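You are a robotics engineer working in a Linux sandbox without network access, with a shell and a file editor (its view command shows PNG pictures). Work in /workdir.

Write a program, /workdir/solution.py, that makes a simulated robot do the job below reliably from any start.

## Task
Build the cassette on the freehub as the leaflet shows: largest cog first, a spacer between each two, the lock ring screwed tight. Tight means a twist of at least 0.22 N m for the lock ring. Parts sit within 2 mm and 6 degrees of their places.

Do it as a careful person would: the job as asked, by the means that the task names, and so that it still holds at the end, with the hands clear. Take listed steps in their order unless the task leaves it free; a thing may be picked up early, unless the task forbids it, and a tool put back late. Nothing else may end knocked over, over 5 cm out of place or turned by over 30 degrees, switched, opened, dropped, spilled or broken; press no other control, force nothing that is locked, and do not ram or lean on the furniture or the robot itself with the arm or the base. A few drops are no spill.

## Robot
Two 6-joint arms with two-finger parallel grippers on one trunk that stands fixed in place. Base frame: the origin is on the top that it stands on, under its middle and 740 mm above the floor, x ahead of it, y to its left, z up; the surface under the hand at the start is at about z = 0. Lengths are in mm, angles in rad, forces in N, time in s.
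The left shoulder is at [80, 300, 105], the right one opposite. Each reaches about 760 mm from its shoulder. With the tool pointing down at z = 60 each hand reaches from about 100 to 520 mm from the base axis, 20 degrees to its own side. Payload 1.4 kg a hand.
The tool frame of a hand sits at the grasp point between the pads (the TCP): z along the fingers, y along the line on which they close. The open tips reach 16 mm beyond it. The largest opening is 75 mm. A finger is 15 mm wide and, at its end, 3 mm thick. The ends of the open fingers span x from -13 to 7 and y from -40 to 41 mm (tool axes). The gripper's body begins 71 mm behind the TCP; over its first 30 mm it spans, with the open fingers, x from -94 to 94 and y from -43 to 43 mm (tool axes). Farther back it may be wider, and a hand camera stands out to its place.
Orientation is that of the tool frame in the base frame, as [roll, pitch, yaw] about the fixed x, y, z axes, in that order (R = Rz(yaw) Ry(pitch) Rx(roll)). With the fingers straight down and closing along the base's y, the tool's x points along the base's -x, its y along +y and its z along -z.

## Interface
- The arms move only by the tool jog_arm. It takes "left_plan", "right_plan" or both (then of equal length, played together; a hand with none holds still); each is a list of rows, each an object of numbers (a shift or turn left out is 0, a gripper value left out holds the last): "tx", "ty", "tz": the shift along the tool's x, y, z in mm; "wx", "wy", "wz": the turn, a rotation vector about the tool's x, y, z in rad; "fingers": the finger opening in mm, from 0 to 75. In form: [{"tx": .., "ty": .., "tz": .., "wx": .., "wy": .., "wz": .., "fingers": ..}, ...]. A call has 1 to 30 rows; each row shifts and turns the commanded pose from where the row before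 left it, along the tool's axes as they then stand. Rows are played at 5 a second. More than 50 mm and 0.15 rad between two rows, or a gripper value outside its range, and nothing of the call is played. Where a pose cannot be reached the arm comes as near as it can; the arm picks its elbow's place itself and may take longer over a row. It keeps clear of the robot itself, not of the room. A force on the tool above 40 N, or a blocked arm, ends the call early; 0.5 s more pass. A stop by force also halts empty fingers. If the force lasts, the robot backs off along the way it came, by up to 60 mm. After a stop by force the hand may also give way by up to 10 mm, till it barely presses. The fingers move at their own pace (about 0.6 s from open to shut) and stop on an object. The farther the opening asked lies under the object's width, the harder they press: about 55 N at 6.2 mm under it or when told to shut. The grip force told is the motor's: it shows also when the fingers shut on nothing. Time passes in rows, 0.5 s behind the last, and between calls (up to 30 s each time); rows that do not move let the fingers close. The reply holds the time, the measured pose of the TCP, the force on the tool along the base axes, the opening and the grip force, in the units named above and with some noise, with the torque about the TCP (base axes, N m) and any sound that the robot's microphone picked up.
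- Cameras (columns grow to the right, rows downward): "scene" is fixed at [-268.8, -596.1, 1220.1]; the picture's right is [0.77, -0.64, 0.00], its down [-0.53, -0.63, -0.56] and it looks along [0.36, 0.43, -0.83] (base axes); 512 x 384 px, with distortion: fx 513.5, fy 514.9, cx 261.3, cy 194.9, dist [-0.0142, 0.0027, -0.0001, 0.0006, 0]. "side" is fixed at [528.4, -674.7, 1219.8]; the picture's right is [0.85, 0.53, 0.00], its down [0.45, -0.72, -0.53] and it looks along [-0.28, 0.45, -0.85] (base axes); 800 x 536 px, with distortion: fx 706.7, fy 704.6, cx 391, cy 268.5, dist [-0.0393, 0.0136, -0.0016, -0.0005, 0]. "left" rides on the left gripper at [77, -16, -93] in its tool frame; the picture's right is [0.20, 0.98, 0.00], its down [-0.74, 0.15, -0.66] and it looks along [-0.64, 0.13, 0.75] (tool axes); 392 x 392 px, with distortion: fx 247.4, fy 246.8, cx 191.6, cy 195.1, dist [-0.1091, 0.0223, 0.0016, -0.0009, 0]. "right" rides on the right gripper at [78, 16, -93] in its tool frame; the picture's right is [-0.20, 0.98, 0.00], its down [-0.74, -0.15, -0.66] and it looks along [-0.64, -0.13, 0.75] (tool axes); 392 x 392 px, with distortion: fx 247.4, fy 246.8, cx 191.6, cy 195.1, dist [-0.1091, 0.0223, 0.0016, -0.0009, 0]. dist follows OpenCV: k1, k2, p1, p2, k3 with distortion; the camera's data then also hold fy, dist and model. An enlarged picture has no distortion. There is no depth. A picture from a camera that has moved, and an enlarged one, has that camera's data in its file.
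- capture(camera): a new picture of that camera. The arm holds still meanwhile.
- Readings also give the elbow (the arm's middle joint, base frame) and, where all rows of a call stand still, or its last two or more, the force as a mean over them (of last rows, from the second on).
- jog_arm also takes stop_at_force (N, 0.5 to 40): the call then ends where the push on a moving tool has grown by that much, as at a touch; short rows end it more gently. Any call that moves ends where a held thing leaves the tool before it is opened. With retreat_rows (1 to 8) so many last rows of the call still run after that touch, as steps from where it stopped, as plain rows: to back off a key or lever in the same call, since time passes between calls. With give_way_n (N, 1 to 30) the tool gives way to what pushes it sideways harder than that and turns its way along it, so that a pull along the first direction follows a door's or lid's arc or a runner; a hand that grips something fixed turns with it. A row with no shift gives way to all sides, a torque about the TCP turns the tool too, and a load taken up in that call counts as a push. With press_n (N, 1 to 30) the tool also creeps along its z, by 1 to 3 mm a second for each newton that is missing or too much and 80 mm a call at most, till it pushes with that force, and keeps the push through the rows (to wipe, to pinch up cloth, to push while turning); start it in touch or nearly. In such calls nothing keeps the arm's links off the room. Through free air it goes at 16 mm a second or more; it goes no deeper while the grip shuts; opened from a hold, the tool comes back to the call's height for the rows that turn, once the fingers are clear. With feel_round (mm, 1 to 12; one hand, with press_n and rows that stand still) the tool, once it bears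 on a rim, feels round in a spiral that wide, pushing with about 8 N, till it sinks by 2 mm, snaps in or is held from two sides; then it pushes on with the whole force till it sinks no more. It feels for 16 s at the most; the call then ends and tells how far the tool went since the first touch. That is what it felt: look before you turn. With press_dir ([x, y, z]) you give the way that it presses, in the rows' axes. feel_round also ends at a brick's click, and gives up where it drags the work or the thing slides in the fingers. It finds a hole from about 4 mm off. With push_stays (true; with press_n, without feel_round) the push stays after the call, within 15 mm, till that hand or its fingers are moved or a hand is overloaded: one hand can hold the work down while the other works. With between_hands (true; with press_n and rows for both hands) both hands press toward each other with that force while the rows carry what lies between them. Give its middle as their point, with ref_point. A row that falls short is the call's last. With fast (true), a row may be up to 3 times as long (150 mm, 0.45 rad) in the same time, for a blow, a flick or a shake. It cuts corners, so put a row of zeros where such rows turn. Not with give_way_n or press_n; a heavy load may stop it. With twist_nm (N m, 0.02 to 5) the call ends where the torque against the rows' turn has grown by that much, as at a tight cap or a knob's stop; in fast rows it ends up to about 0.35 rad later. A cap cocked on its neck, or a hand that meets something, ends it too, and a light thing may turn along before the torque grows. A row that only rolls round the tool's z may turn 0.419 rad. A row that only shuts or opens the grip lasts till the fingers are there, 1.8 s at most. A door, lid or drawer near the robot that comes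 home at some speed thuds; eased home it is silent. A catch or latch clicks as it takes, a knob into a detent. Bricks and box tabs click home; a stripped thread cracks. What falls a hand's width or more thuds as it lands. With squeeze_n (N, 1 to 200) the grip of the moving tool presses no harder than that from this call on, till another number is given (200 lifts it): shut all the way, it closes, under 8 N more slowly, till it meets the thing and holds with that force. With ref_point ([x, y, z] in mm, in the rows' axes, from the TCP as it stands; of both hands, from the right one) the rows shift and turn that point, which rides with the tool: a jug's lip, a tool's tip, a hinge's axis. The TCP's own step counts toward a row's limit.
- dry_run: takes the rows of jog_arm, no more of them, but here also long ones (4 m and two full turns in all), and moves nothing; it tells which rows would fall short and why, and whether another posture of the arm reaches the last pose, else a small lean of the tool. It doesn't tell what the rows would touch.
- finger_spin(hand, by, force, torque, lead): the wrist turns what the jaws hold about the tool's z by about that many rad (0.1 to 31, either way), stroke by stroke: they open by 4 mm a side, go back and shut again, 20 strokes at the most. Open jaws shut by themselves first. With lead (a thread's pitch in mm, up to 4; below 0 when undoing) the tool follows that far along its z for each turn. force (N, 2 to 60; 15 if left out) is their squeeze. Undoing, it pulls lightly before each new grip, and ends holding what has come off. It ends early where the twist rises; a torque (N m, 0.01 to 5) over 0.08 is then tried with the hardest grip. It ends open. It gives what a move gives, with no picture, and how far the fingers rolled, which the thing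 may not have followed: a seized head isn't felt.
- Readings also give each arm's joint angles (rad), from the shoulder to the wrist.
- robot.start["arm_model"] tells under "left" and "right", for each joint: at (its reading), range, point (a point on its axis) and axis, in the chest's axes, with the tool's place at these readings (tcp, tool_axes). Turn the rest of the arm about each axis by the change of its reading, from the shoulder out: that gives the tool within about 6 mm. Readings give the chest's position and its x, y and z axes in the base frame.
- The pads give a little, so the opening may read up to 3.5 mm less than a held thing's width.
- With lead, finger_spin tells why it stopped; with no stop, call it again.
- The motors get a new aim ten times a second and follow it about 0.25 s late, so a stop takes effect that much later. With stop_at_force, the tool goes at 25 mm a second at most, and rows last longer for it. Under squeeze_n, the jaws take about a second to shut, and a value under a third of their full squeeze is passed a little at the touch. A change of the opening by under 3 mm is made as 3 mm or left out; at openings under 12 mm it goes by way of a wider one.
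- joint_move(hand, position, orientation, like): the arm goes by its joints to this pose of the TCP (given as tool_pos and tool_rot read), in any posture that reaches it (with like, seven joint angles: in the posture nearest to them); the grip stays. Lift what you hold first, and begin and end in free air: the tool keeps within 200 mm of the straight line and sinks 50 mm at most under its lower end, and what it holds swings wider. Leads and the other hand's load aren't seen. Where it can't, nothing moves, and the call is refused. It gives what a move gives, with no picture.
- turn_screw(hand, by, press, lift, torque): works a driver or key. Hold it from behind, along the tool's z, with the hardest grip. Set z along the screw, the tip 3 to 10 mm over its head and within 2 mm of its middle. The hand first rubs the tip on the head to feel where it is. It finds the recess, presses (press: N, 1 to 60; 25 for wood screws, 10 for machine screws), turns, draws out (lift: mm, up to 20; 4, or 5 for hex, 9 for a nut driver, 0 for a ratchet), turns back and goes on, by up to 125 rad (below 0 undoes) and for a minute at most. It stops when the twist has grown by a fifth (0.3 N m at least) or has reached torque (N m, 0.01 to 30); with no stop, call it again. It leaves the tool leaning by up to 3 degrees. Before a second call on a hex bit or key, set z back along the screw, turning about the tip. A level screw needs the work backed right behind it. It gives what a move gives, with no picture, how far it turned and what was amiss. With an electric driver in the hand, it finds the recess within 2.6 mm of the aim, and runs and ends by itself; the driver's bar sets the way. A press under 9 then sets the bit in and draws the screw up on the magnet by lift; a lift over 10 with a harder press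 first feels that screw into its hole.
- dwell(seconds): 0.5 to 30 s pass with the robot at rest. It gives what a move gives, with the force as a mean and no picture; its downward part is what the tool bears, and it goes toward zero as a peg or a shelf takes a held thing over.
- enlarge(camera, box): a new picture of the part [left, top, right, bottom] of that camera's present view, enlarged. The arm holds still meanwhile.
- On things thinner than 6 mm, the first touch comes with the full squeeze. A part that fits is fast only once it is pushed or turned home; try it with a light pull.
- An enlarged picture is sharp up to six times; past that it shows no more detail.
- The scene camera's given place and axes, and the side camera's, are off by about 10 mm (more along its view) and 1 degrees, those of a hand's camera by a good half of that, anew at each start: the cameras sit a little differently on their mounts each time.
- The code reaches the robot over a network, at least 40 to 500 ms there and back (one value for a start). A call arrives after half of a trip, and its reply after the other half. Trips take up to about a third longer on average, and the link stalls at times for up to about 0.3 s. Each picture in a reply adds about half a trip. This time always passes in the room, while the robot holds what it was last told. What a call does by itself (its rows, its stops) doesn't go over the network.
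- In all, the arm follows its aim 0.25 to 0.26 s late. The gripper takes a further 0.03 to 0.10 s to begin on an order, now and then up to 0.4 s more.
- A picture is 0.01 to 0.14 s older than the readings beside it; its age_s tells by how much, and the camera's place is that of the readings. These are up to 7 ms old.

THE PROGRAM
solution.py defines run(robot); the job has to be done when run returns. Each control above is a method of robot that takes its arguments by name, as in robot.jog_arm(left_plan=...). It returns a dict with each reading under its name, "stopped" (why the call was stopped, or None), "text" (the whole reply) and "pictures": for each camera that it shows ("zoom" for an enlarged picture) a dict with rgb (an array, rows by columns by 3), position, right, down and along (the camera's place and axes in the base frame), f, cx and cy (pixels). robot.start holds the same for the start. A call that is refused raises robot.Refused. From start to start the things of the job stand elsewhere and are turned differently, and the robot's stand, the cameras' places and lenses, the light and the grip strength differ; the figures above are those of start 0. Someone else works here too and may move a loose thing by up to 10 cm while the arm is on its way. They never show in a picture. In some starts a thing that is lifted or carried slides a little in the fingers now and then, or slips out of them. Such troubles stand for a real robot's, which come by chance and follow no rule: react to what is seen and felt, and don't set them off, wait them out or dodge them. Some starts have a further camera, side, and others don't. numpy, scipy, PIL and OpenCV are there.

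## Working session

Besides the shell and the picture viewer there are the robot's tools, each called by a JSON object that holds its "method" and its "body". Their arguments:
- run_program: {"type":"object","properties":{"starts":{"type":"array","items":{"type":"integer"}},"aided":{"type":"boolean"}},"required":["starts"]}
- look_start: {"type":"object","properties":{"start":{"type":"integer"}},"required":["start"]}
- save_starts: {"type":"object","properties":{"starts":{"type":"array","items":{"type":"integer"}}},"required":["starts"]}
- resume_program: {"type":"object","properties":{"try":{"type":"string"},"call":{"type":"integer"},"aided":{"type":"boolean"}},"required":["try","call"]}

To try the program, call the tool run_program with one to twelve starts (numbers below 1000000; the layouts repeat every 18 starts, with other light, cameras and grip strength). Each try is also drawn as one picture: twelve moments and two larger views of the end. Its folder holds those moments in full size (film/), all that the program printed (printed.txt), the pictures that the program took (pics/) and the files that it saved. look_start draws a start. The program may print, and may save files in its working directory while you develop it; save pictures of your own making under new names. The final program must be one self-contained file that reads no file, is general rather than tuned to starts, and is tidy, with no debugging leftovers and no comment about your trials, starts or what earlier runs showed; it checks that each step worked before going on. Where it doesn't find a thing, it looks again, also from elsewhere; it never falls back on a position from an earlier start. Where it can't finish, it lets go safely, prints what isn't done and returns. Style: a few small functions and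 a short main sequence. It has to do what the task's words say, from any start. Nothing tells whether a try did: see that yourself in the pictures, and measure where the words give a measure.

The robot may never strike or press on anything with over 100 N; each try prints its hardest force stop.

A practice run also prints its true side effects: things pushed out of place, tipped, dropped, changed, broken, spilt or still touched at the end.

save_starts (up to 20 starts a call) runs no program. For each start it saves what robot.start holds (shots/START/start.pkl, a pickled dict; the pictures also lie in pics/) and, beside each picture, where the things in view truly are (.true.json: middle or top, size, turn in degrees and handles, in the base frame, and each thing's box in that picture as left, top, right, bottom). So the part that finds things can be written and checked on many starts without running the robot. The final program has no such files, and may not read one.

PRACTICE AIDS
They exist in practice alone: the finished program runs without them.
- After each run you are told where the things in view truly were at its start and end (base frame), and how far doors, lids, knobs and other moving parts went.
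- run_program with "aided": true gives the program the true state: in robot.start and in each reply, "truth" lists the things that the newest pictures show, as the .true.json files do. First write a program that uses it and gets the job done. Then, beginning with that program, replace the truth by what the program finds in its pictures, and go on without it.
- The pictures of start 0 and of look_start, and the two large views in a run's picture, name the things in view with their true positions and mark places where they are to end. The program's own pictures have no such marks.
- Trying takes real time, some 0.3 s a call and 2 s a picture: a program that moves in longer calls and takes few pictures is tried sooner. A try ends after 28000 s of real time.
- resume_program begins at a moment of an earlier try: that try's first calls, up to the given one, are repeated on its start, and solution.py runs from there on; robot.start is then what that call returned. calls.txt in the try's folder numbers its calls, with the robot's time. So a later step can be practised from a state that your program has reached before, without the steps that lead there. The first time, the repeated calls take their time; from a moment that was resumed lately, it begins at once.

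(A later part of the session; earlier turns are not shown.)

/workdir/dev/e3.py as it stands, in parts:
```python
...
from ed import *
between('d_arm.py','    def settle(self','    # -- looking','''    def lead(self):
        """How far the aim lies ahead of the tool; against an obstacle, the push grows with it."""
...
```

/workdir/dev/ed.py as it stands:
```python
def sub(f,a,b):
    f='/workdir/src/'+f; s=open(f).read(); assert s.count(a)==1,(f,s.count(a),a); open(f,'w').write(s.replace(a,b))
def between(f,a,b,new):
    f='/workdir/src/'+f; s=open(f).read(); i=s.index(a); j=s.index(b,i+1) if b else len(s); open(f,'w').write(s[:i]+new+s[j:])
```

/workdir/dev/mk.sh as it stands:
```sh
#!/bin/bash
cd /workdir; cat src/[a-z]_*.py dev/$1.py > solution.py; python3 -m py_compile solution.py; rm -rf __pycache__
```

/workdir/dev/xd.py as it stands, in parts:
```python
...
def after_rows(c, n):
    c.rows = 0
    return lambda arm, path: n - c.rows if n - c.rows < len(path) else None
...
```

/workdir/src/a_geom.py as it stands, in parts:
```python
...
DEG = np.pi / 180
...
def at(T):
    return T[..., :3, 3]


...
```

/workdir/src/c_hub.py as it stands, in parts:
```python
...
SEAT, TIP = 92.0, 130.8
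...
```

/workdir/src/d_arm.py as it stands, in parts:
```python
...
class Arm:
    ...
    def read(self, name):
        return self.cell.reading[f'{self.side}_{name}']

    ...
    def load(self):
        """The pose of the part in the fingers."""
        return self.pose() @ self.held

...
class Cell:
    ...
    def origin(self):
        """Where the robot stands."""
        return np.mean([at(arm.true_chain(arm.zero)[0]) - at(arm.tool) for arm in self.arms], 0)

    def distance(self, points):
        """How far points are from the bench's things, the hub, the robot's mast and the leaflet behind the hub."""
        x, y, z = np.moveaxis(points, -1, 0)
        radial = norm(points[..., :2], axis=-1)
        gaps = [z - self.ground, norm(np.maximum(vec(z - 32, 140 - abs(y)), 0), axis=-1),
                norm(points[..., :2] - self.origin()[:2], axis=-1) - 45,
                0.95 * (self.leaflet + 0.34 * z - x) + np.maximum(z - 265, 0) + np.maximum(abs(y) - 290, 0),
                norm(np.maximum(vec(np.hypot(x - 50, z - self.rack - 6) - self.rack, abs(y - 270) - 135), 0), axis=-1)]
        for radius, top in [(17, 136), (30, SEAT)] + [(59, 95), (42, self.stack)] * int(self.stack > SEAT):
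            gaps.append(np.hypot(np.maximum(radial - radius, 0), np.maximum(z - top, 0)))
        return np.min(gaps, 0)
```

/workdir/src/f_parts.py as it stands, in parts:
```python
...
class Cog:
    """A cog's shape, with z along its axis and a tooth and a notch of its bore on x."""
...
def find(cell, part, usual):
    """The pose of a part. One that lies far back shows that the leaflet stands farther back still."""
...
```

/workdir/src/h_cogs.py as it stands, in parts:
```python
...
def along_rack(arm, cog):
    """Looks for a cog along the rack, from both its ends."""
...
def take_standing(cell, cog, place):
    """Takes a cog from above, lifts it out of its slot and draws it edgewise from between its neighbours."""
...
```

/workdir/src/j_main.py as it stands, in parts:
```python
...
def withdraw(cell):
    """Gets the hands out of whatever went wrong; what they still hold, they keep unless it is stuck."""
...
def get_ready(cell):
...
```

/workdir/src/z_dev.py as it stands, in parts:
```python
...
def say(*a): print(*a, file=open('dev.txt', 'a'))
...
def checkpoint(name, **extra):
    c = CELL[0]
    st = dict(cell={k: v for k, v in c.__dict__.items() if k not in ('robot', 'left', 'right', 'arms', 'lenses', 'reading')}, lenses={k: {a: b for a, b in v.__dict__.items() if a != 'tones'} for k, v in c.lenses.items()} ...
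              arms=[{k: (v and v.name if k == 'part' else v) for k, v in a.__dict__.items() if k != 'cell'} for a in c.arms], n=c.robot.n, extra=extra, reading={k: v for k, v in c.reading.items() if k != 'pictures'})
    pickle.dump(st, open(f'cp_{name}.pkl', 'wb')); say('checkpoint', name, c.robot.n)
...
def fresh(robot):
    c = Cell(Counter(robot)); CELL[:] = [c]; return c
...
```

```bash
cd /workdir; for s in 221 219; do echo == $s; awk '/checkpoint set/,0' runs/044_start$s/dev.txt | grep -vE "hook|tip \{|above|sink|laid|^rows|checkp|STOP|^ |seated|'share': 0\.[0-3]" | sed -E "s/'//g; s/T: \[([^,]*),([^,]*),([^,]*),([^,]*),([^,]*),[^]]*\]/\1\2\3 r\4\5/" | cut -c1-112 | head -64; done
```

```text
== 221
PART 0 28T cog
[192] cog {teeth: 28, -66.1 -60.6 5.5 r -3.2 -2.9, share: 0.97}
[193] cog {teeth: 28, -66.0 -60.6 5.2 r -3.3 -2.9, share: 0.92}
[196] choice {side: left, cost: -2.98, way: 15.03, lean: 0.0}
[197] cog {teeth: 28, -68.4 -61.0 5.5 r -3.1 -2.8, share: 0.67}
[202] down {tip: [14.07, -33.59, -3.54], F: [-0.7, 4.2, 1.1]}
[203] shut {w: 42.2, name: 28T cog}
[208] cog {teeth: 28, -60.4 32.0 179.5 r -15.1 -25.7, share: 0.62}
[208] choice {cost: 0.07}
[214] shut {w: 1.8, name: 28T cog}
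[220] cog {teeth: 28, -2.0 -8.1 160.1 r -8.7 -13.0, share: 0.74}
[224] cog {teeth: 28, 0.8 2.0 141.4 r -7.8 -13.0, share: 0.85}
PART 1 spacer
[252] ring {26.6 -56.1 2.7 r 9.7 5.0, score: 0.68, share: 0.67}
[253] ring {26.0 -56.2 4.0 r 10.7 5.2, score: 0.7, share: 0.68}
[255] trouble {why: the right arm did not get there}
[265] ring {25.1 -56.0 4.6 r 10.2 5.1, score: 0.68, share: 0.68}
[266] ring {25.7 -56.2 4.1 r 10.6 4.9, score: 0.7, share: 0.68}
[268] trouble {why: the right arm did not get there}
[278] ring {25.9 -56.4 3.3 r 10.0 5.4, score: 0.67, share: 0.68}
[279] ring {26.0 -56.6 3.3 r 10.7 5.2, score: 0.66, share: 0.68}
[281] choice {side: right, cost: 11.14, way: -30.0, lean: 45.0}
[282] ring {24.0 -52.6 4.7 r 10.2 4.8, score: 0.99, share: 0.89}
[286] bears {lead: [-5.42, -9.18, -15.57], F: [-7.6, -5.6, 11.5], push: 11}
[286] down {tip: [28.11, -47.43, 6.59], F: [-7.6, -5.6, 11.5]}
[287] dragged {tip: [22.78, -96.93, 2.49], F: [-0.1, 2.5, 2.6]}
[291] ring {16.9 -93.0 -1.8 r -0.5 0.4, score: 1.0, share: 0.98}
[292] ring {17.0 -93.0 -1.7 r -0.3 0.0, score: 1.0, share: 0.99}
[294] choice {side: right, cost: 14.34, way: -80.05, lean: 30.0}
[298] ring {13.6 -88.9 0.5 r -0.6 0.2, score: 0.94, share: 0.86}
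[305] bears {lead: [-4.26, -2.68, -10.13], F: [1.3, -1.2, 4.8], push: 11}
[305] down {lift: 0.0, off: [2.26, 1.59, 4.84], F: [1.3, -1.2, 4.8]}
[306] felt {excess: -1.0}
[307] shut {w: 41.5, name: spacer}
[310] ring {13.3 13.5 158.3 r 8.4 -2.0, score: 0.96, share: 0.94}
[313] ring {4.4 7.2 152.5 r 8.8 -6.8, score: 0.95, share: 0.88}
[327] cog {teeth: 14, 47.4 346.4 36.6 r 70.7 67.4, share: 0.47}
[328] cog {teeth: 14, 46.5 343.4 38.5 r 71.4 67.9, share: 0.45}
[328] choice {cost: 0.03}
[336] shut {w: 1.0, name: 14T cog}
PART lean 14
[345] cog {teeth: 14, 50.1 346.3 36.9 r 70.4 68.6, share: 0.51}
[346] cog {teeth: 14, 49.2 343.8 38.7 r 70.8 69.1, share: 0.52}
[346] choice {cost: 0.04}
[352] shut {w: 1.0, name: 14T cog}
[358] cog {teeth: 14, -81.0 7.5 211.8 r 120.3 -61.7, share: 0.75}
[358] choice {cost: 0.01}
[368] shut {w: 1.0, name: 14T cog}
GOT 14
[378] cog {teeth: 16, 46.7 246.6 41.6 r 71.2 68.3, share: 0.61}
[379] cog {teeth: 16, 46.5 246.5 41.7 r 71.0 68.4, share: 0.64}
[379] choice {cost: 0.04}
[386] shut {w: 1.0, name: 16T cog}
PART lean 16
[393] cog {teeth: 16, 36.2 290.9 38.1 r -31.5 87.3, share: 0.41}
[406] cog {teeth: 16, 47.8 250.9 41.4 r 52.8 -85.2, share: 0.6}
[407] cog {teeth: 16, 48.2 250.6 41.2 r 68.7 64.0, share: 0.58}
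[407] choice {cost: 0.05}
[414] shut {w: 1.0, name: 16T cog}
[420] cog {teeth: 16, -75.8 2.7 203.8 r 121.7 -59.2, share: 0.82}
[420] choice {cost: 0.02}
[424] shut {w: 1.2, name: 16T cog}
GOT 16
== 219
PART 0 28T cog
[151] cog {teeth: 28, 33.8 -167.8 13.6 r -5.5 -14.2, share: 0.78}
[152] cog {teeth: 28, 33.9 -168.0 13.7 r -5.5 -14.3, share: 0.88}
[154] choice {side: right, cost: -6.32, way: -29.47, lean: 0.0}
[155] cog {teeth: 28, 34.1 -170.4 13.1 r -6.0 -15.3, share: 0.78}
[161] down {tip: [-14.29, -35.02, -4.51], F: [0.0, -0.9, -0.1]}
[162] shut {w: 41.8, name: 28T cog}
[166] cog {teeth: 28, -62.3 -134.9 180.7 r 11.0 35.7, share: 0.67}
[166] choice {cost: 0.03}
[171] shut {w: 1.6, name: 28T cog}
[179] cog {teeth: 28, -83.9 -93.5 203.2 r 151.8 -8.2, share: 0.76}
[179] choice {cost: 0.03}
[184] shut {w: 1.7, name: 28T cog}
[191] cog {teeth: 28, -3.6 -13.3 150.3 r -1.1 19.1, share: 0.69}
[197] cog {teeth: 28, 3.2 3.3 144.4 r -2.7 15.8, share: 0.8}
PART 1 spacer
[215] ring {-51.0 -15.0 1.1 r 4.2 -12.5, score: 0.95, share: 0.92}
[216] ring {-51.6 -15.0 2.4 r -0.2 -7.6, score: 0.95, share: 0.89}
[218] choice {side: left, cost: 0.56, way: 90.0, lean: 45.0}
[219] ring {-51.6 -16.9 3.4 r 0.4 -8.7, score: 0.99, share: 0.89}
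[224] bears {lead: [-2.44, 2.73, -13.19], F: [-3.2, 0.2, 6.8], push: 11}
[224] down {tip: [-51.0, -16.74, 1.71], F: [-3.2, 0.2, 6.8]}
[225] dragged {tip: [-97.39, -13.91, 1.73], F: [2.3, 0.6, 4.9]}
[229] ring {-93.3 -12.4 0.7 r 0.1 1.9, score: 1.0, share: 0.99}
[230] ring {-92.3 -12.3 -1.0 r 0.1 0.6, score: 1.0, share: 0.99}
[233] choice {side: right, cost: 8.54, way: -170.14, lean: 36.0}
[236] ring {-92.3 -13.0 -0.2 r -0.1 0.0, score: 0.98, share: 0.83}
[241] bears {lead: [-2.93, -1.08, -13.69], F: [-1.1, -2.6, 7.2], push: 11}
[241] down {lift: 0.0, off: [1.55, 0.1, 3.01], F: [-1.1, -2.6, 7.2]}
[242] felt {excess: -1.0}
[243] shut {w: 41.6, name: spacer}
[246] ring {12.6 20.9 166.1 r 5.8 -8.0, score: 0.91, share: 0.65}
[249] ring {3.6 2.2 142.0 r 8.6 -4.9, score: 0.88, share: 0.62}
[262] cog {teeth: 14, 48.4 343.3 38.9 r 71.5 68.7, share: 0.62}
[263] cog {teeth: 14, 48.2 343.0 39.6 r 71.1 68.1, share: 0.57}
[263] choice {cost: 0.04}
[268] shut {w: 1.1, name: 14T cog}
Traceback (most recent call last):
<run_path>.Trouble: the left arm: stopped in row 11 (left hand): the held thing left the tool; the commanded pos
```

```bash
cd /workdir; cat > dev/xk.py <<'E'
exec(open('/workdir/dev/xd.py').read())
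def experiment(robot):
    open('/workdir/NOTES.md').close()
    c = fresh(robot); get_ready(c); checkpoint('ready'); rng = np.random.default_rng(int(c.origin()[1] + 500))
    for teeth in (14, 16, 21, 18, 24, 28):
        cog = Cog(teeth); c.rack = cog.radius; c.clue = None; c.tried = []; say('PART', teeth)
        for k in range(5):
            try:
                n = c.robot.n; place = find(c, cog, along_rack(c.left, cog))
                say('FOUND', teeth, at(place).round(), 'tilt', round(np.arccos(abs(place[2, 2])) / DEG), 'calls', c.robot.n - n)
                if abs(place[2, 2]) >= 0.8: break
                c.drop = after_rows(c, int(rng.integers(3, 6))); take_standing(c, cog, place)
            except Lost as e: say('LOST', teeth); break
            except Trouble as e: say('TROUBLE', str(e)[:70]); c.drop = None; withdraw(c)
E
dev/mk.sh xk; python3 - <<'E'
import pickle,numpy as np
np.set_printoptions(precision=2,suppress=True,linewidth=200)
T=pickle.load(open('/workdir/runs/044_start221/trace.pkl','rb'))
for t in T:
    if t[0] in (251,254,255,267,268,280,281): print(t[0],t[1],t[2][-4:-1],np.round(t[3]),np.round(t[4]),np.round(t[5]-t[4]),np.array(t[6]))
E
```

```text
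251 right ['scan_bench', 'scan', 'travel'] [1. 2. 1.] [217. -75. 167.] [-0.  0.  1.] [ 0.69 -0.41  0.    2.11  0.97  1.39  1.44]
254 right ['stand_over', 'choose', 'travel'] [ -5. -11.  21.] [308. -55. 103.] [ 12.  -7. -51.] [0.43 0.16 0.   1.92 0.75 0.91 0.53]
267 right ['stand_over', 'choose', 'travel'] [-2. -8. 15.] [324. -46.  99.] [ -7. -17. -45.] [0.45 0.07 0.   2.08 0.47 1.01 0.81]
280 right ['stand_over', 'choose', 'travel'] [ 3. -1.  1.] [318. -74.  61.] [-15.  15. -10.] [ 0.76 -0.25  0.    2.55  0.08  1.38 -1.44]
281 right ['stand_over', 'choose', 'travel'] [0. 1. 0.] [304. -62.  50.] [-1.  3.  0.] [ 0.79 -0.26  0.    2.67 -0.07  1.36 -1.74]
```

{"method": "run_program", "body": {"starts": [222,224]}}

```text
start 222: the program ran to its end; ended at 1328 s after 445 calls; force stops 0; side effects: none; picture: runs/045_start222/film.png
truly, at the start (base frame, mm): twenty-eight tooth cog middle [340.0, 343.0, 65.0], turned 90.0 degrees; cog spacer middle [267.0, -161.0, 14.0], turned -94.0 degrees; twenty-four tooth cog middle [340.0, 243.0, 57.0], turned 90.0 degrees; cog spacer middle [266.0, -235.0, 14.0], turned -86.0 degrees; twenty-one tooth cog middle [340.0, 443.0, 50.0], turned 90.0 degrees; cog spacer middle [270.0, -300.0, 17.0], turned -90.0 degrees; eighteen tooth cog middle [339.0, 195.0, 44.0], turned 0.0 degrees; cog spacer middle [354.0, -161.0, 14.0], turned -90.0 degrees; sixteen tooth cog middle [339.0, 295.0, 40.0], turned 0.0 degrees; cog spacer middle [360.0, -225.0, 17.0], turned -90.0 degrees; fourteen tooth cog middle [338.0, 395.0, 36.0], turned 0.0 degrees; lock ring middle [360.0, -300.0, 20.0], turned -90.0 degrees; leaflet middle [584.0, 112.0, 133.0], turned -93.0 degrees; enamel mug middle [630.0, -530.0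, 40.0], turned -76.0 degrees; small enamel tin middle [630.0, 630.0, 36.0], turned -110.0 degrees
truly, at the end (base frame, mm):

start 224: the program ran to its end; ended at 634 s after 230 calls; force stops 0; side effects: none; picture: runs/045_start224/film.png
truly, at the start (base frame, mm): twenty-eight tooth cog middle [340.0, 243.0, 65.0], turned 90.0 degrees; cog spacer middle [270.0, -263.0, 15.0], turned -90.0 degrees; twenty-four tooth cog middle [340.0, 143.0, 57.0], turned 90.0 degrees; cog spacer middle [270.0, -325.0, 17.0], turned -90.0 degrees; twenty-one tooth cog middle [340.0, 343.0, 50.0], turned 90.0 degrees; cog spacer middle [270.0, -400.0, 17.0], turned -90.0 degrees; eighteen tooth cog middle [339.0, 95.0, 44.0], turned 0.0 degrees; cog spacer middle [360.0, -250.0, 17.0], turned -90.0 degrees; sixteen tooth cog middle [339.0, 195.0, 40.0], turned 0.0 degrees; cog spacer middle [365.0, -326.0, 17.0], turned -90.0 degrees; fourteen tooth cog middle [338.0, 295.0, 36.0], turned 0.0 degrees; lock ring middle [360.0, -400.0, 20.0], turned -90.0 degrees; leaflet middle [556.0, -56.0, 133.0], turned -96.0 degrees; small enamel tin middle [630.0, 530.0, 36.0], turned -110.0 degrees; enamel mug middle [630.0, -630.0, 40.0], turned -76.0 degrees
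truly, at the end (base frame, mm): twenty-eight tooth cog middle [339.0, 241.0, 64.0], turned 67.0 degrees; cog spacer middle [270.0, -263.0, 15.0], turned -90.0 degrees; twenty-four tooth cog middle [417.0, 31.0, 1.0], turned 95.0 degrees; cog spacer middle [270.0, -325.0, 17.0], turned -90.0 degrees; twenty-one tooth cog middle [341.0, 345.0, 50.0], turned 180.0 degrees; cog spacer middle [270.0, -400.0, 17.0], turned -90.0 degrees; eighteen tooth cog middle [341.0, 93.0, 44.0], turned 146.0 degrees; cog spacer middle [360.0, -250.0, 17.0], turned -90.0 degrees; sixteen tooth cog middle [408.0, 198.0, 13.0], turned 138.0 degrees; cog spacer middle [365.0, -326.0, 17.0], turned -90.0 degrees; fourteen tooth cog middle [338.0, 295.0, 36.0], turned 0.0 degrees; lock ring middle [360.0, -400.0, 20.0], turned -90.0 degrees; leaflet middle [556.0, -56.0, 133.0], turned -96.0 degrees; small enamel tin middle [630.0, 530.0, 36.0], turned -110.0 degrees
FAILED Trouble('the left arm: stopped in row 3 (left hand): the held thing left the tool; the commanded pose is now the measured one')
```

```bash
cd /workdir; python3 - <<'E'
exec(open('dev/ed.py').read())
sub('d_arm.py',"""        for radius, top in [(17, 136), (30, SEAT)] + [(59, 95), (42, self.stack)] * int(self.stack > SEAT):
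            gaps.append(np.hypot(np.maximum(radial - radius, 0), np.maximum(z - top, 0)))
""","""        stack = [(59, SEAT - 4, SEAT + 4), (51, SEAT, min(self.stack, SEAT + 13)), (42, SEAT, self.stack)]
        for radius, foot, top in [(17, 0, 136), (30, 0, SEAT)] + stack * int(self.stack > SEAT):
            gaps.append(np.hypot(np.maximum(radial - radius, 0), z - np.clip(z, foot, top)))
""")
E
for s in 222 224; do echo == $s; grep -E "^(FOUND|LOST|TROUBLE|PART)" runs/045_start$s/dev.txt | grep -v purpose | sed -E 's/ +/ /g; s/FOUND [0-9]+//' | tr '\n' ';' | cut -c1-1500; echo; done
```

```text
== 222
PART 14; [ 46. 346. 43.] tilt 90 calls 17; [ 47. 346. 43.] tilt 90 calls 20; [ 44. 247. 44.] tilt 89 calls 3; [ 50. 232. 15.] tilt 12 calls 35;PART 16; [ 43. 231. 25.] tilt 0 calls 19;PART 21; [ 49. 390. 53.] tilt 86 calls 9; [ 48. 396. 54.] tilt 86 calls 12;TROUBLE no room for the left arm; [ 48. 396. 54.] tilt 86 calls 11;TROUBLE no room for the left arm; [ 48. 396. 54.] tilt 86 calls 11;TROUBLE no room for the left arm; [ 48. 396. 54.] tilt 86 calls 11;TROUBLE no room for the left arm;PART 18; [ 48. 146. 45.] tilt 89 calls 6;TROUBLE no room for the left arm; [ 48. 146. 45.] tilt 89 calls 9;TROUBLE no room for the left arm; [ 48. 146. 46.] tilt 89 calls 9;TROUBLE no room for the left arm; [ 48. 146. 45.] tilt 89 calls 9;TROUBLE no room for the left arm; [ 48. 146. 45.] tilt 89 calls 9;TROUBLE no room for the left arm;PART 24; [ 48. 191. 57.] tilt 85 calls 7;TROUBLE no room for the left arm; [ 48. 191. 57.] tilt 85 calls 9;TROUBLE no room for the left arm; [ 48. 191. 57.] tilt 85 calls 9;TROUBLE no room for the left arm; [ 48. 191. 57.] tilt 85 calls 9;TROUBLE no room for the left arm; [ 48. 191. 57.] tilt 85 calls 9;TROUBLE no room for the left arm;PART 28; [ 51. 291.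 65.] tilt 86 calls 4;TROUBLE no room for the left arm;LOST 28;

== 224
PART 14;TROUBLE the left arm did not get there;TROUBLE the left arm did not get there;TROUBLE the left arm did not get there;TROUBLE the left arm did not get there;TROUBLE the left arm did not get there;PART 16; [ 47. 246. 42.] tilt 89 calls 3; [ 39. 219. 43.] tilt 38 calls 3;TROUBLE the left hand did not get hold of the 16T cog; [114. 248. 14.] tilt 20 calls 3;PART 21; [ 48. 393. 53.] tilt 87 calls 9; [ 46. 395. 53.] tilt 89 calls 11; [ 48. 393. 53.] tilt 86 calls 12;
```

View /workdir/runs/045_start222/film.png

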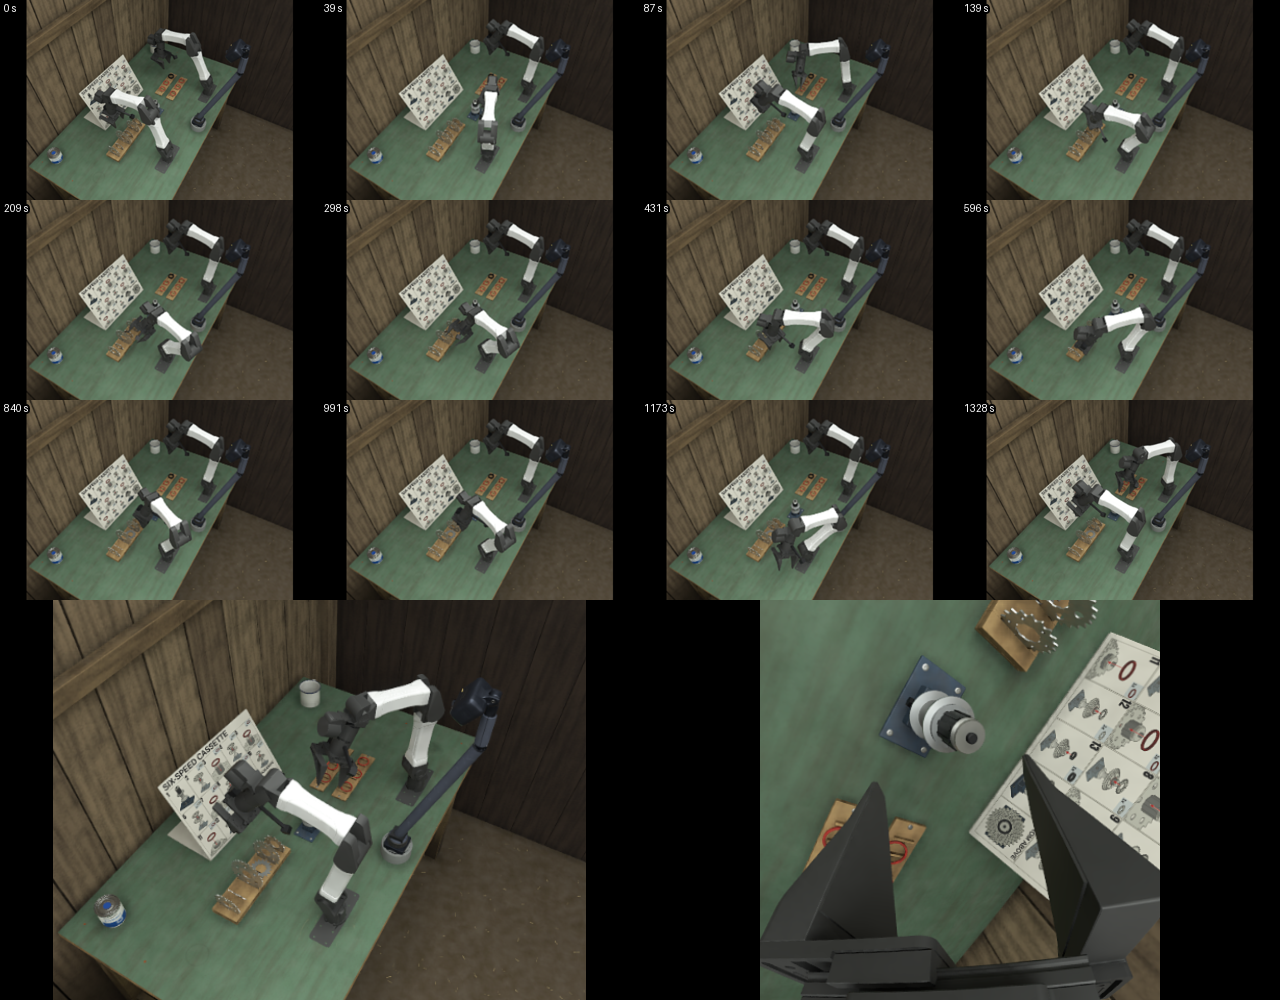

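```bash
cd /workdir; awk '/^PART 21/,/^PART 18/' runs/045_start222/dev.txt | cut -c1-140 | head -16; python3 - <<'E'
import pickle,numpy as np
np.set_printoptions(precision=2,suppress=True,linewidth=200)
T=pickle.load(open('/workdir/runs/045_start222/trace.pkl','rb'))
import re
n0=[int(l[1:].split(']')[0]) for l in open('/workdir/runs/045_start222/dev.txt') if 'shut' in l and '21T' in l][0]
for t in T:
    if n0<=t[0]<=n0+10: print(t[0],t[1],t[2][-5:],np.round(t[3]),np.round(t[4]),np.round(t[5]-t[4]))
E
grep -h "shut.*cog" runs/0{34,35,39,43,44,45}*/dev.txt 2>/dev/null | awk '{print $4}' | tr -d ',' | sort -n | uniq -c | head -14 | tr '\n' ' '
```

```text
PART 21
[194] cog {'teeth': 21, 'T': [57.7, 311.1, 49.3, 59.5, -82.2, 81.6], 'share': 0.18}
[197] cog {'teeth': 21, 'T': [47.5, 156.6, 48.2, 29.1, -109.4, 111.7], 'share': 0.18}
[200] cog {'teeth': 21, 'T': [49.4, 390.1, 52.6, 31.6, -114.4, 106.0], 'share': 0.53}
[201] cog {'teeth': 21, 'T': [49.3, 390.4, 52.5, 31.5, -114.5, 105.9], 'share': 0.53}
FOUND 21 [ 49. 390.  53.] tilt 86 calls 9
[201] choice {'cost': 0.14}
[208] shut {'w': 1.5, 'name': '21T cog'}
DROP 21T cog left [ 47. 389.  66.] tilt 86 ['experiment', 'take_standing', 'glide', 'follow']
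TROUBLE dropped on purpose
[217] cog {'teeth': 21, 'T': [71.0, 364.0, 1.2, 16.9, -14.0, 1.7], 'share': 0.19}
[217] cog {'teeth': 21, 'T': [45.6, 407.5, 54.2, 34.7, -71.5, 99.6], 'share': 0.19}
[219] cog {'teeth': 21, 'T': [57.8, 298.1, 52.0, 80.7, -51.6, 48.8], 'share': 0.26}
[222] cog {'teeth': 21, 'T': [20.3, 203.0, 52.9, 35.2, 102.7, -104.3], 'share': 0.18}
[225] cog {'teeth': 21, 'T': [48.0, 395.7, 54.2, 67.8, 64.0, -68.6], 'share': 0.77}
[226] cog {'teeth': 21, 'T': [47.9, 395.9, 54.1, 67.8, 64.0, -68.6], 'share': 0.81}
208 left ['take_standing', 'pinch', 'shut_on', 'grip', 'play'] [ 0. -0.  2.] [331. 432.  85.] [ 1. -2. -5.]
209 left ['experiment', 'take_standing', 'glide', 'follow', 'play'] [-2. -0. -2.] [329. 431.  99.] [ 3. -0.  5.]
210 left ['experiment', 'take_standing', 'glide', 'follow', 'play'] [-1.  0. -1.] [330. 430. 101.] [2. 0. 3.]
211 left ['experiment', 'take_standing', 'glide', 'follow', 'play'] [ 0. -0.  0.] [330. 430. 101.] [ 2. -0.  3.]
214 left ['experiment', 'withdraw', 'glide', 'follow', 'play'] [-1.  0. -1.] [328. 430. 127.] [1. 1. 5.]
215 left ['search', 'scan_bench', 'scan', 'travel', 'play'] [-1.  3.  0.] [235. 421. 131.] [  0.   8. -10.]
216 left ['search', 'scan_bench', 'scan', 'travel', 'play'] [0. 1. 1.] [234. 430. 120.] [ 1. -1.  1.]
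218 left ['find', 'search', 'along_rack', 'travel', 'play'] [0. 1. 1.] [275. 312. 157.] [ 1.  1. -1.]
      2 0.0       3 0.9      16 1.0      17 1.1      13 1.2      15 1.3      16 1.4      18 1.5      25 1.6      10 1.7       9 1.8       1 13.0       1 18.5       1 20.8 
```

```bash
cd /workdir && ls && wc -l src/* && cat src/d_arm*
```

```text
dev
pics
runs
shots
solution.py
src
start0
   99 src/a_geom.py
  147 src/b_view.py
   88 src/c_hub.py
  338 src/d_arm.py
   84 src/e_cal.py
  200 src/f_parts.py
  112 src/g_seat.py
  197 src/h_cogs.py
  126 src/i_rings.py
   86 src/j_main.py
   45 src/z_dev.py
 1522 total
# ---------------------------------------------------------------- the arms

WORK_AHEAD, LEAFLET, GENTLE = 280.0, 120.0, 21
JOINTS = [0, 1, 3, 4, 5, 6]
PARKED = np.array([0, -0.15, 1.5, 1.2, 1.57, 0])
FINGERTIP = np.array([5.5, 0, 16])
FINGER_BALLS = np.array([(-2, 3, -4, 9), (-5, 8, -28, 13), (-28, 8, -30, 13),
                         (-8, 12, -60, 16), (-45, 12, -62, 16), (-80, 12, -66, 14)], float)
HAND_BALLS = np.array([(-20, 22, -86, 22), (-20, -22, -86, 22), (-68, 22, -86, 24), (-68, -22, -86, 24),
                       (-44, 0, -125, 36), (-44, 0, -166, 42), (15, 0, -112, 16), (50, 8, -108, 14),
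                       (83, 16, -101, 20)], float)
# What may be off in an arm: its foot's pose, joint zeros, joint give under gravity, the camera's mount.
ERROR_SPREAD = np.r_[40, 40, 8, [0.02] * 3, 1e-4, 0.02, 0.03, 0.07, 0.04, 0.05, 1e-4, [0.03] * 4, 1e-4,
                     [7] * 3, [0.01] * 3]


class Arm:
    """One arm: where it truly is, how it reaches a pose, and what its camera sees."""

    def __init__(self, cell, side):
        self.cell, self.side = cell, side
        start, model = cell.reading, cell.reading['arm_model'][side]
        chest = pose(start['chest position'], np.transpose(start['chest axes']))
        self.zero, self.limits = np.array(model['at'])[JOINTS], np.array(model['range'])[JOINTS].T
        self.points = apply(chest, np.array(model['point'])[JOINTS])
        self.axes = unit(np.array(model['axis'])[JOINTS] @ chest[:3, :3].T)
        self.spins = np.zeros((6, 4, 4))
        self.spins[:, :3, :3] = np.cross(np.eye(3), self.axes[:, None])
        self.spins[:, :3, 3] = np.cross(self.points, self.axes)
        self.tool = chest @ frame(model['tcp'], model['tool_axes'][2], model['tool_axes'][1])
        self.mount = inv(self.read_pose()) @ View(start['pictures'][side]).pose
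        self.sent, self.aim = self.read_pose(), self.read_joints()
        self.guess = np.r_[-WORK_AHEAD, np.zeros(23)]
        self.errors = self.guess.copy()
        self.sightings, self.tips = [], []
        self.part, self.held, self.width, self.opening = None, None, 0, self.read('gripper_width')

    def read(self, name):
        return self.cell.reading[f'{self.side}_{name}']

    def read_pose(self):
        return pose(self.read('tool_pos'), Rotation.from_euler('xyz', self.read('tool_rot')).as_matrix())

    def read_joints(self):
        return np.array(self.read('joint angles'))[JOINTS]

    def chain(self, q, foot=np.eye(4)):
        """The tool's pose and each joint's point and axis."""
        angle = (q - self.zero)[..., None, None]
        moves = np.eye(4) + np.sin(angle) * self.spins + (1 - np.cos(angle)) * (self.spins @ self.spins)
        links = [foot @ moves[..., 0, :, :]]
        for i in range(1, 6):
            links.append(links[-1] @ moves[..., i, :, :])
        links = np.stack(links, -3)
        points = (links[..., :3, :3] @ self.points[..., None])[..., 0] + at(links)
        return links[..., 5, :, :] @ self.tool, points, (links[..., :3, :3] @ self.axes[..., None])[..., 0]

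    def true_chain(self, q, errors=None):
        errors = self.errors if errors is None else errors
        tool, points, axes = self.chain(q)
        weight = np.cross(apply(tool, [-40, 0, -110])[..., None, :] - points, -Z / 1000)
        foot = pose(self.points[0]) @ twist(errors[..., :6]) @ pose(-self.points[0])
        return self.chain(q + errors[..., 6:12] + errors[..., 12:18] * (weight * axes).sum(-1), foot)

    def true_pose(self, q, read_pose, errors=None):
        return self.true_chain(q, errors)[0] @ inv(self.chain(q)[0]) @ read_pose

    def pose(self):
        return self.true_pose(self.read_joints(), self.read_pose())

    def camera(self, errors=None):
        """The camera's pose in the tool's frame."""
        return twist((self.errors if errors is None else errors)[..., 18:]) @ self.mount

    def reach(self, goals, q=None, rounds=22):
        """Joint angles for true tool poses, and by how much each falls short."""
        q = np.broadcast_to(self.zero if q is None else q, goals.shape[:-2] + (6,))
        for _ in range(rounds):
            tool, points, axes = self.true_chain(q)
            miss = np.concatenate([at(goals) - at(tool), 200 * untwist(goals @ inv(tool))[..., 3:]], -1)
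            slope = np.concatenate([np.cross(axes, at(tool)[..., None, :] - points), 200 * axes], -1)
            change = np.linalg.solve(slope @ np.swapaxes(slope, -1, -2) + 20 * np.eye(6), slope @ miss[..., None])
            q = np.clip(q + change[..., 0] / np.maximum(1, 2 * abs(change).max(-2)), *self.limits)
        return q, norm(miss, axis=-1)

    def leeway(self, q):
        """The angle left to the nearest joint stop, or to the wrist's straight posture."""
        return (np.minimum(q - self.limits[0], self.limits[1] - q) - [0, 0, 0, 0, 0.15, 0]).min(-1)

    def balls(self, q, opening=None):
        """Centres and radii of balls that cover the arm and its load; the first two are the fingertips."""
        opening = self.read('gripper_width') if opening is None else opening
        fingers = (FINGER_BALLS + [0, opening / 2, 0, 0])[:, None] * [[1, 1, 1, 1], [1, -1, 1, 1]]
        hand = HAND_BALLS * [1, 1 if self.side == 'right' else -1, 1, 1]
        load = [np.c_[apply(self.held, self.part.balls), [8] * len(self.part.balls)]] if self.part else []
        carried = np.vstack([fingers.reshape(-1, 4), hand] + load)
        tool, points, _ = self.true_chain(q)
        mix = np.vstack([np.linspace(*np.eye(6)[[2, 3]], 5), np.eye(6)[4], np.eye(6)[1:3].mean(0)])
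        return np.concatenate([apply(tool, carried[:, :3]), mix @ points], -2), np.r_[carried[:, 3], [38] * len(mix)]

    def clearance(self, q, opening=None, skip=0, alone=False):
        """The gap to the nearest obstacle; skip leaves out so many balls from the fingertips on."""
        centres, radii = self.balls(q, opening)
        gaps = self.cell.distance(centres)
        upper_arm = np.linspace(*np.moveaxis(self.true_chain(q)[1][..., None, 1:3, :], -2, 0), 4)
        gaps[..., :-7] = np.minimum(gaps, norm(centres - upper_arm, axis=-1).min(0) - 47)[..., :-7]
        if not alone:
            other = self.cell.other(self)
            theirs, sizes = other.balls(other.read_joints())
            gaps = np.minimum(gaps, (norm(centres[..., None, :] - theirs, axis=-1) - sizes).min(-1))
        return (gaps - radii)[..., skip:].min(-1)

    def rate(self, goals, **how):
        """Joint angles for each pose, and a cost that grows near joint stops and obstacles."""
        q, short = self.reach(goals)
        cost = 1e3 * (short > 1) + np.exp((0.12 - self.leeway(q)) / 0.05)
        return q, cost + np.exp(np.minimum((18 - self.clearance(q, **how)) / 6, 20))

    # -- moving

    def play(self, path, fingers=None, rest=0, **options):
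        """Sends the arm through these joint aims, one row each."""
        rows = []
        for q in path:
            goal = self.chain(q)[0]
            parts = int(max(abs(untwist(inv(self.sent) @ goal)).reshape(2, 3) @ [1, 1, 1] / [48, 0.145])) + 1
            for between in np.linspace(self.aim, q, parts + 1)[1:] if parts > 1 else [q]:
                tool = self.chain(between)[0]
                rows.append(dict(zip(('tx', 'ty', 'tz', 'wx', 'wy', 'wz'), untwist(inv(self.sent) @ tool).tolist())))
                self.sent = tool
            self.aim = q
        rows += [{'tx': 0.0} for _ in range(rest)]
        if fingers is not None:
            rows[0]['fingers'] = self.opening = float(fingers)
        for first in range(0, len(rows), 30):
            stop = self.cell.call('jog_arm', **{f'{self.side}_plan': rows[first:first + 30]}, **options)
            if stop:
                self.anchor()
                if not {'stop_at_force', 'twist_nm'} & set(options) or self.part and not self.holding():
                    raise Trouble(f'the {self.side} arm: {stop}')
                return False
        return True

    def anchor(self):
        """Sets the aim to where the arm is: rows are only relative, and a stop leaves their origin unknown."""
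        self.sent, self.aim = self.read_pose(), self.read_joints()
        self.cell.call('joint_move', hand=self.side, position=self.read('tool_pos'),
                       orientation=self.read('tool_rot'), like=self.read('joint angles'))

    def grip(self, opening, squeeze=200):
        if opening and self.part:
            self.cell.clue, self.part = at(self.load()), None
        self.play([], opening, rest=2, squeeze_n=squeeze)
        return self.read('gripper_width')

    def loosen(self):
        """Eases the push and the grip, opening so little that the fingers cannot wedge in a gap."""
        self.anchor()
        if self.opening == 0 or self.read('gripper_width') < self.opening - 4:
            self.grip(np.clip(self.read('gripper_width') + (-4 if self.opening else 7), 1, 75), GENTLE)

    def holding(self):
        return self.part is not None and self.read('gripper_width') > max(0.4, self.width - 6)

    def load(self):
        """The pose of the part in the fingers."""
        return self.pose() @ self.held

    def vias(self, here, q):
        """Postures to pass through: round the joints' halfway, round the tool's halfway and round the parked one."""
        spread = self.cell.chance.normal(size=(100, 6)) * np.linspace(0, 1, 100)[:, None]
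        start, middle, end = self.true_chain(np.linspace(here, q, 3))[0]
        straight = self.reach(pose((at(start) + at(end)) / 2 + 60 * spread[:, :3], middle[:3, :3]), (here + q) / 2, 8)[0]
        vias = np.vstack([straight, (here + q) / 2 + 0.4 * spread, PARKED + 0.4 * spread[::2]])
        return np.clip(vias, self.limits[0] + 0.05, self.limits[1] - 0.05)

    def travel(self, q, fingers=None):
        """Goes to a posture by a way that is free, and short for what the hand holds."""
        here, opening = self.read_joints(), max(self.read('gripper_width'), fingers or 0)
        vias = self.vias(here, q)
        ways = np.concatenate([np.linspace(here, vias, 10, axis=1), np.linspace(vias, q, 10, axis=1)[:, 1:]], 1)
        gaps, ramp = self.clearance(ways, opening), 3 * np.arange(19)
        wanted = np.minimum(35, np.minimum(gaps[0, 0] + ramp, gaps[0, -1] + ramp[::-1]))
        cost = norm(vias - here, axis=1) + norm(q - vias, axis=1) + 0.1 * (wanted - gaps).max(1)
        if self.part:
            cost += norm(np.diff(at(self.true_chain(ways)[0] @ self.held), axis=1), axis=2).sum(1) / 100
        blocked = gaps.min(1) < min(5, gaps[0, 0] - 3, gaps[0, -1] - 3)
        if blocked.all():
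            raise Trouble(f'no free way for the {self.side} arm')
        via = vias[np.argmin(cost + 20 * np.maximum(0.05 - self.leeway(vias), 0) + 1e3 * blocked)]
        legs = [np.linspace(a, b, int(abs(b - a).max() / 0.08) + 2)[1:] for a, b in ((here, via), (via, q))]
        self.play(np.vstack(legs), fingers, rest=1)
        if norm(untwist(inv(self.sent) @ self.read_pose()) * np.repeat([1, 150], 3)) > 30:
            self.anchor()
            raise Trouble(f'the {self.side} arm did not get there')

    def park(self):
        if abs(self.read_joints() - PARKED).max() > 0.1:
            self.travel(PARKED)

    def choose(self, q, cost, fingers=None):
        """Goes to the posture of least cost, if that one is safe; gives its index."""
        if cost.min() > 150:
            raise Trouble(f'no room for the {self.side} arm')
        self.travel(q[cost.argmin()], fingers)
        return cost.argmin()

    def follow(self, poses, **options):
        """Takes the tool through true poses from the first on, keeping the present lead of the aim over the joints."""
        q, _ = self.reach(poses, self.read_joints(), 14)
        return self.play(np.clip(self.aim + q[1:] - q[0], self.limits[0] + 0.01, self.limits[1] - 0.01), **options)

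    def glide(self, goal, stride=10, **options):
        """Moves the tool straight to a true pose."""
        here = self.pose()
        change = untwist(inv(here) @ goal)
        count = int(max(norm(change[:3]) / stride, norm(change[3:]) / 0.06)) + 1
        return self.follow(here @ twist(np.linspace(np.zeros(6), change, count + 1)), **options)

    def lead(self):
        """How far the aim lies ahead of the tool; against an obstacle, the push grows with it."""
        return at(self.sent) - self.read('tool_pos')

    def settle(self, goal, within=1.0, point=(0, 0, 0), tries=12, push=28):
        """Works off sag and friction till a point of the tool is where the goal has it, or the tool is held back."""
        lead = self.lead()
        for slack in within * np.linspace(1, 2, tries):
            here = self.pose()
            there = (norm(apply(goal, point) - apply(here, point)) < slack
                     and norm(untwist(inv(here) @ goal)[3:]) < DEG * max(slack, 1))
            if norm(self.lead()) > 45:
                self.anchor()
                raise Trouble(f'something is in the way of the {self.side} hand')
            if there or norm(self.lead() - lead) > push:
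                note('bears', lead=self.lead() - lead, F=np.array(self.read('contact_force')), push=push) if not there else 0
                return
            self.glide(goal)

    def touch_down(self, goal):
        """Lowers the fingertips to the goal, or with a light push onto what lies in their way."""
        self.settle(pose(8 * Z) @ goal, 1.5, FINGERTIP)
        self.settle(goal, 1, FINGERTIP, 8, push=11)

    # -- looking

    def look(self, target=None, width=None):
        """A picture from the hand's camera, enlarged to span that width at the target."""
        eye = self.pose() @ self.camera()
        view = self.cell.picture(self.side, eye, target, width)
        view.pose = eye @ inv(self.read_pose() @ self.mount) @ view.pose
        return view

    def viewpoints(self, target, bearings, elevations, distances, **how):
        """Postures that show the target above the fingers: joint angles, cost and the ways to the camera."""
        bearing, elevation, distance, roll, off = grid(bearings, elevations, distances, around(12), [-0.25, -0.42])
        way = polar(np.cos(elevation), bearing, np.sin(elevation))
        eyes = frame(target + way * distance[:, None], -way, polar(1, bearing + 1)) @ turn(Z, roll) @ turn(X, off)
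        return *self.rate(eyes @ inv(self.camera()), **how), way

    def calibrate(self):
        """Fits the arm's errors to where it has seen the hub and its own fingertips."""
        q, read_poses, hubs = (np.array(column) for column in zip(*self.sightings))

        def misses(scaled):
            errors = (self.guess + scaled * ERROR_SPREAD)[..., None, :]
            seen = inv(HUB_MIDDLE) @ self.true_pose(q, read_poses, errors) @ self.camera(errors) @ hubs
            parts = [(untwist(seen) / np.repeat([0.5, 0.2 * DEG], 3)).reshape(scaled.shape[:-1] + (-1,))]
            for tip, ray in self.tips:
                parts.append(np.cross(apply(inv(self.camera(errors[..., 0, :])), tip), ray) / 0.5)
            parts = np.concatenate(parts, -1)
            return np.concatenate([parts / (1 + (parts / 2) ** 2) ** 0.25, scaled], -1)

        def slopes(scaled):
            return (misses(scaled + 1e-4 * np.eye(24)) - misses(scaled)).T / 1e-4

        found = least_squares(misses, (self.errors - self.guess) / ERROR_SPREAD, slopes, max_nfev=40)
        self.errors = self.guess + found.x * ERROR_SPREAD
        note('misfit', worst=abs(found.fun[:6 * len(q)]).max()) if len(q) > 6 else 0


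class Cell:
    """The robot and what is known of its surroundings."""

    def __init__(self, robot):
        self.robot, self.reading = robot, robot.start
        self.lenses = {name: View(picture) for name, picture in robot.start['pictures'].items()}
        self.left, self.right = Arm(self, 'left'), Arm(self, 'right')
        self.arms = self.left, self.right
        self.ground, self.rack, self.leaflet, self.stack, self.ribs = 125, 60, LEAFLET, SEAT, 0j
        self.clue, self.tried, self.attempt, self.chance = None, [], 0, np.random.default_rng(0)

    def other(self, arm):
        return self.left if arm is self.right else self.right

    def holder(self):
        return next((arm for arm in self.arms if arm.holding()), None)

    def whim(self, cost):
        """A cost with some chance in it, so that a second try goes another way."""
        return cost + self.chance.uniform(0, 0.6 if self.attempt else 0.1, len(cost))

    def call(self, control, **arguments):
        """Makes a move and keeps its readings; gives the reason if it was cut short or refused."""
        try:
            self.reading = getattr(self.robot, control)(**arguments)
        except self.robot.Refused as refusal:
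            note('refused', why=str(refusal)[:150])
            return f'refused ({refusal})'
        return self.reading['stopped']

    def picture(self, camera, eye=None, target=None, width=None):
        if target is None:
            return View(self.robot.capture(camera=camera)['pictures'][camera])
        lens = self.lenses[camera]
        lens.pose = eye
        half = np.clip(width / 2 * lens.f[0] / norm(target - at(eye)), lens.size[0] / 12, lens.size.min() / 2 - 1)
        middle = np.clip(lens.pixels(target), half, lens.size - half)
        box = np.r_[middle - half, middle + half].round().astype(int).tolist()
        return View(self.robot.enlarge(camera=camera, box=box)['pictures']['zoom'])

    def origin(self):
        """Where the robot stands."""
        return np.mean([at(arm.true_chain(arm.zero)[0]) - at(arm.tool) for arm in self.arms], 0)

    def distance(self, points):
        """How far points are from the bench's things, the hub, the robot's mast and the leaflet behind the hub."""
        x, y, z = np.moveaxis(points, -1, 0)
        radial = norm(points[..., :2], axis=-1)
        gaps = [z - self.ground, norm(np.maximum(vec(z - 32, 140 - abs(y)), 0), axis=-1),
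                norm(points[..., :2] - self.origin()[:2], axis=-1) - 45,
                0.95 * (self.leaflet + 0.34 * z - x) + np.maximum(z - 265, 0) + np.maximum(abs(y) - 290, 0),
                norm(np.maximum(vec(np.hypot(x - 50, z - self.rack - 6) - self.rack, abs(y - 270) - 135), 0), axis=-1)]
        stack = [(59, SEAT - 4, SEAT + 4), (51, SEAT, min(self.stack, SEAT + 13)), (42, SEAT, self.stack)]
        for radius, foot, top in [(17, 0, 136), (30, 0, SEAT)] + stack * int(self.stack > SEAT):
            gaps.append(np.hypot(np.maximum(radial - radius, 0), z - np.clip(z, foot, top)))
        return np.min(gaps, 0)
```

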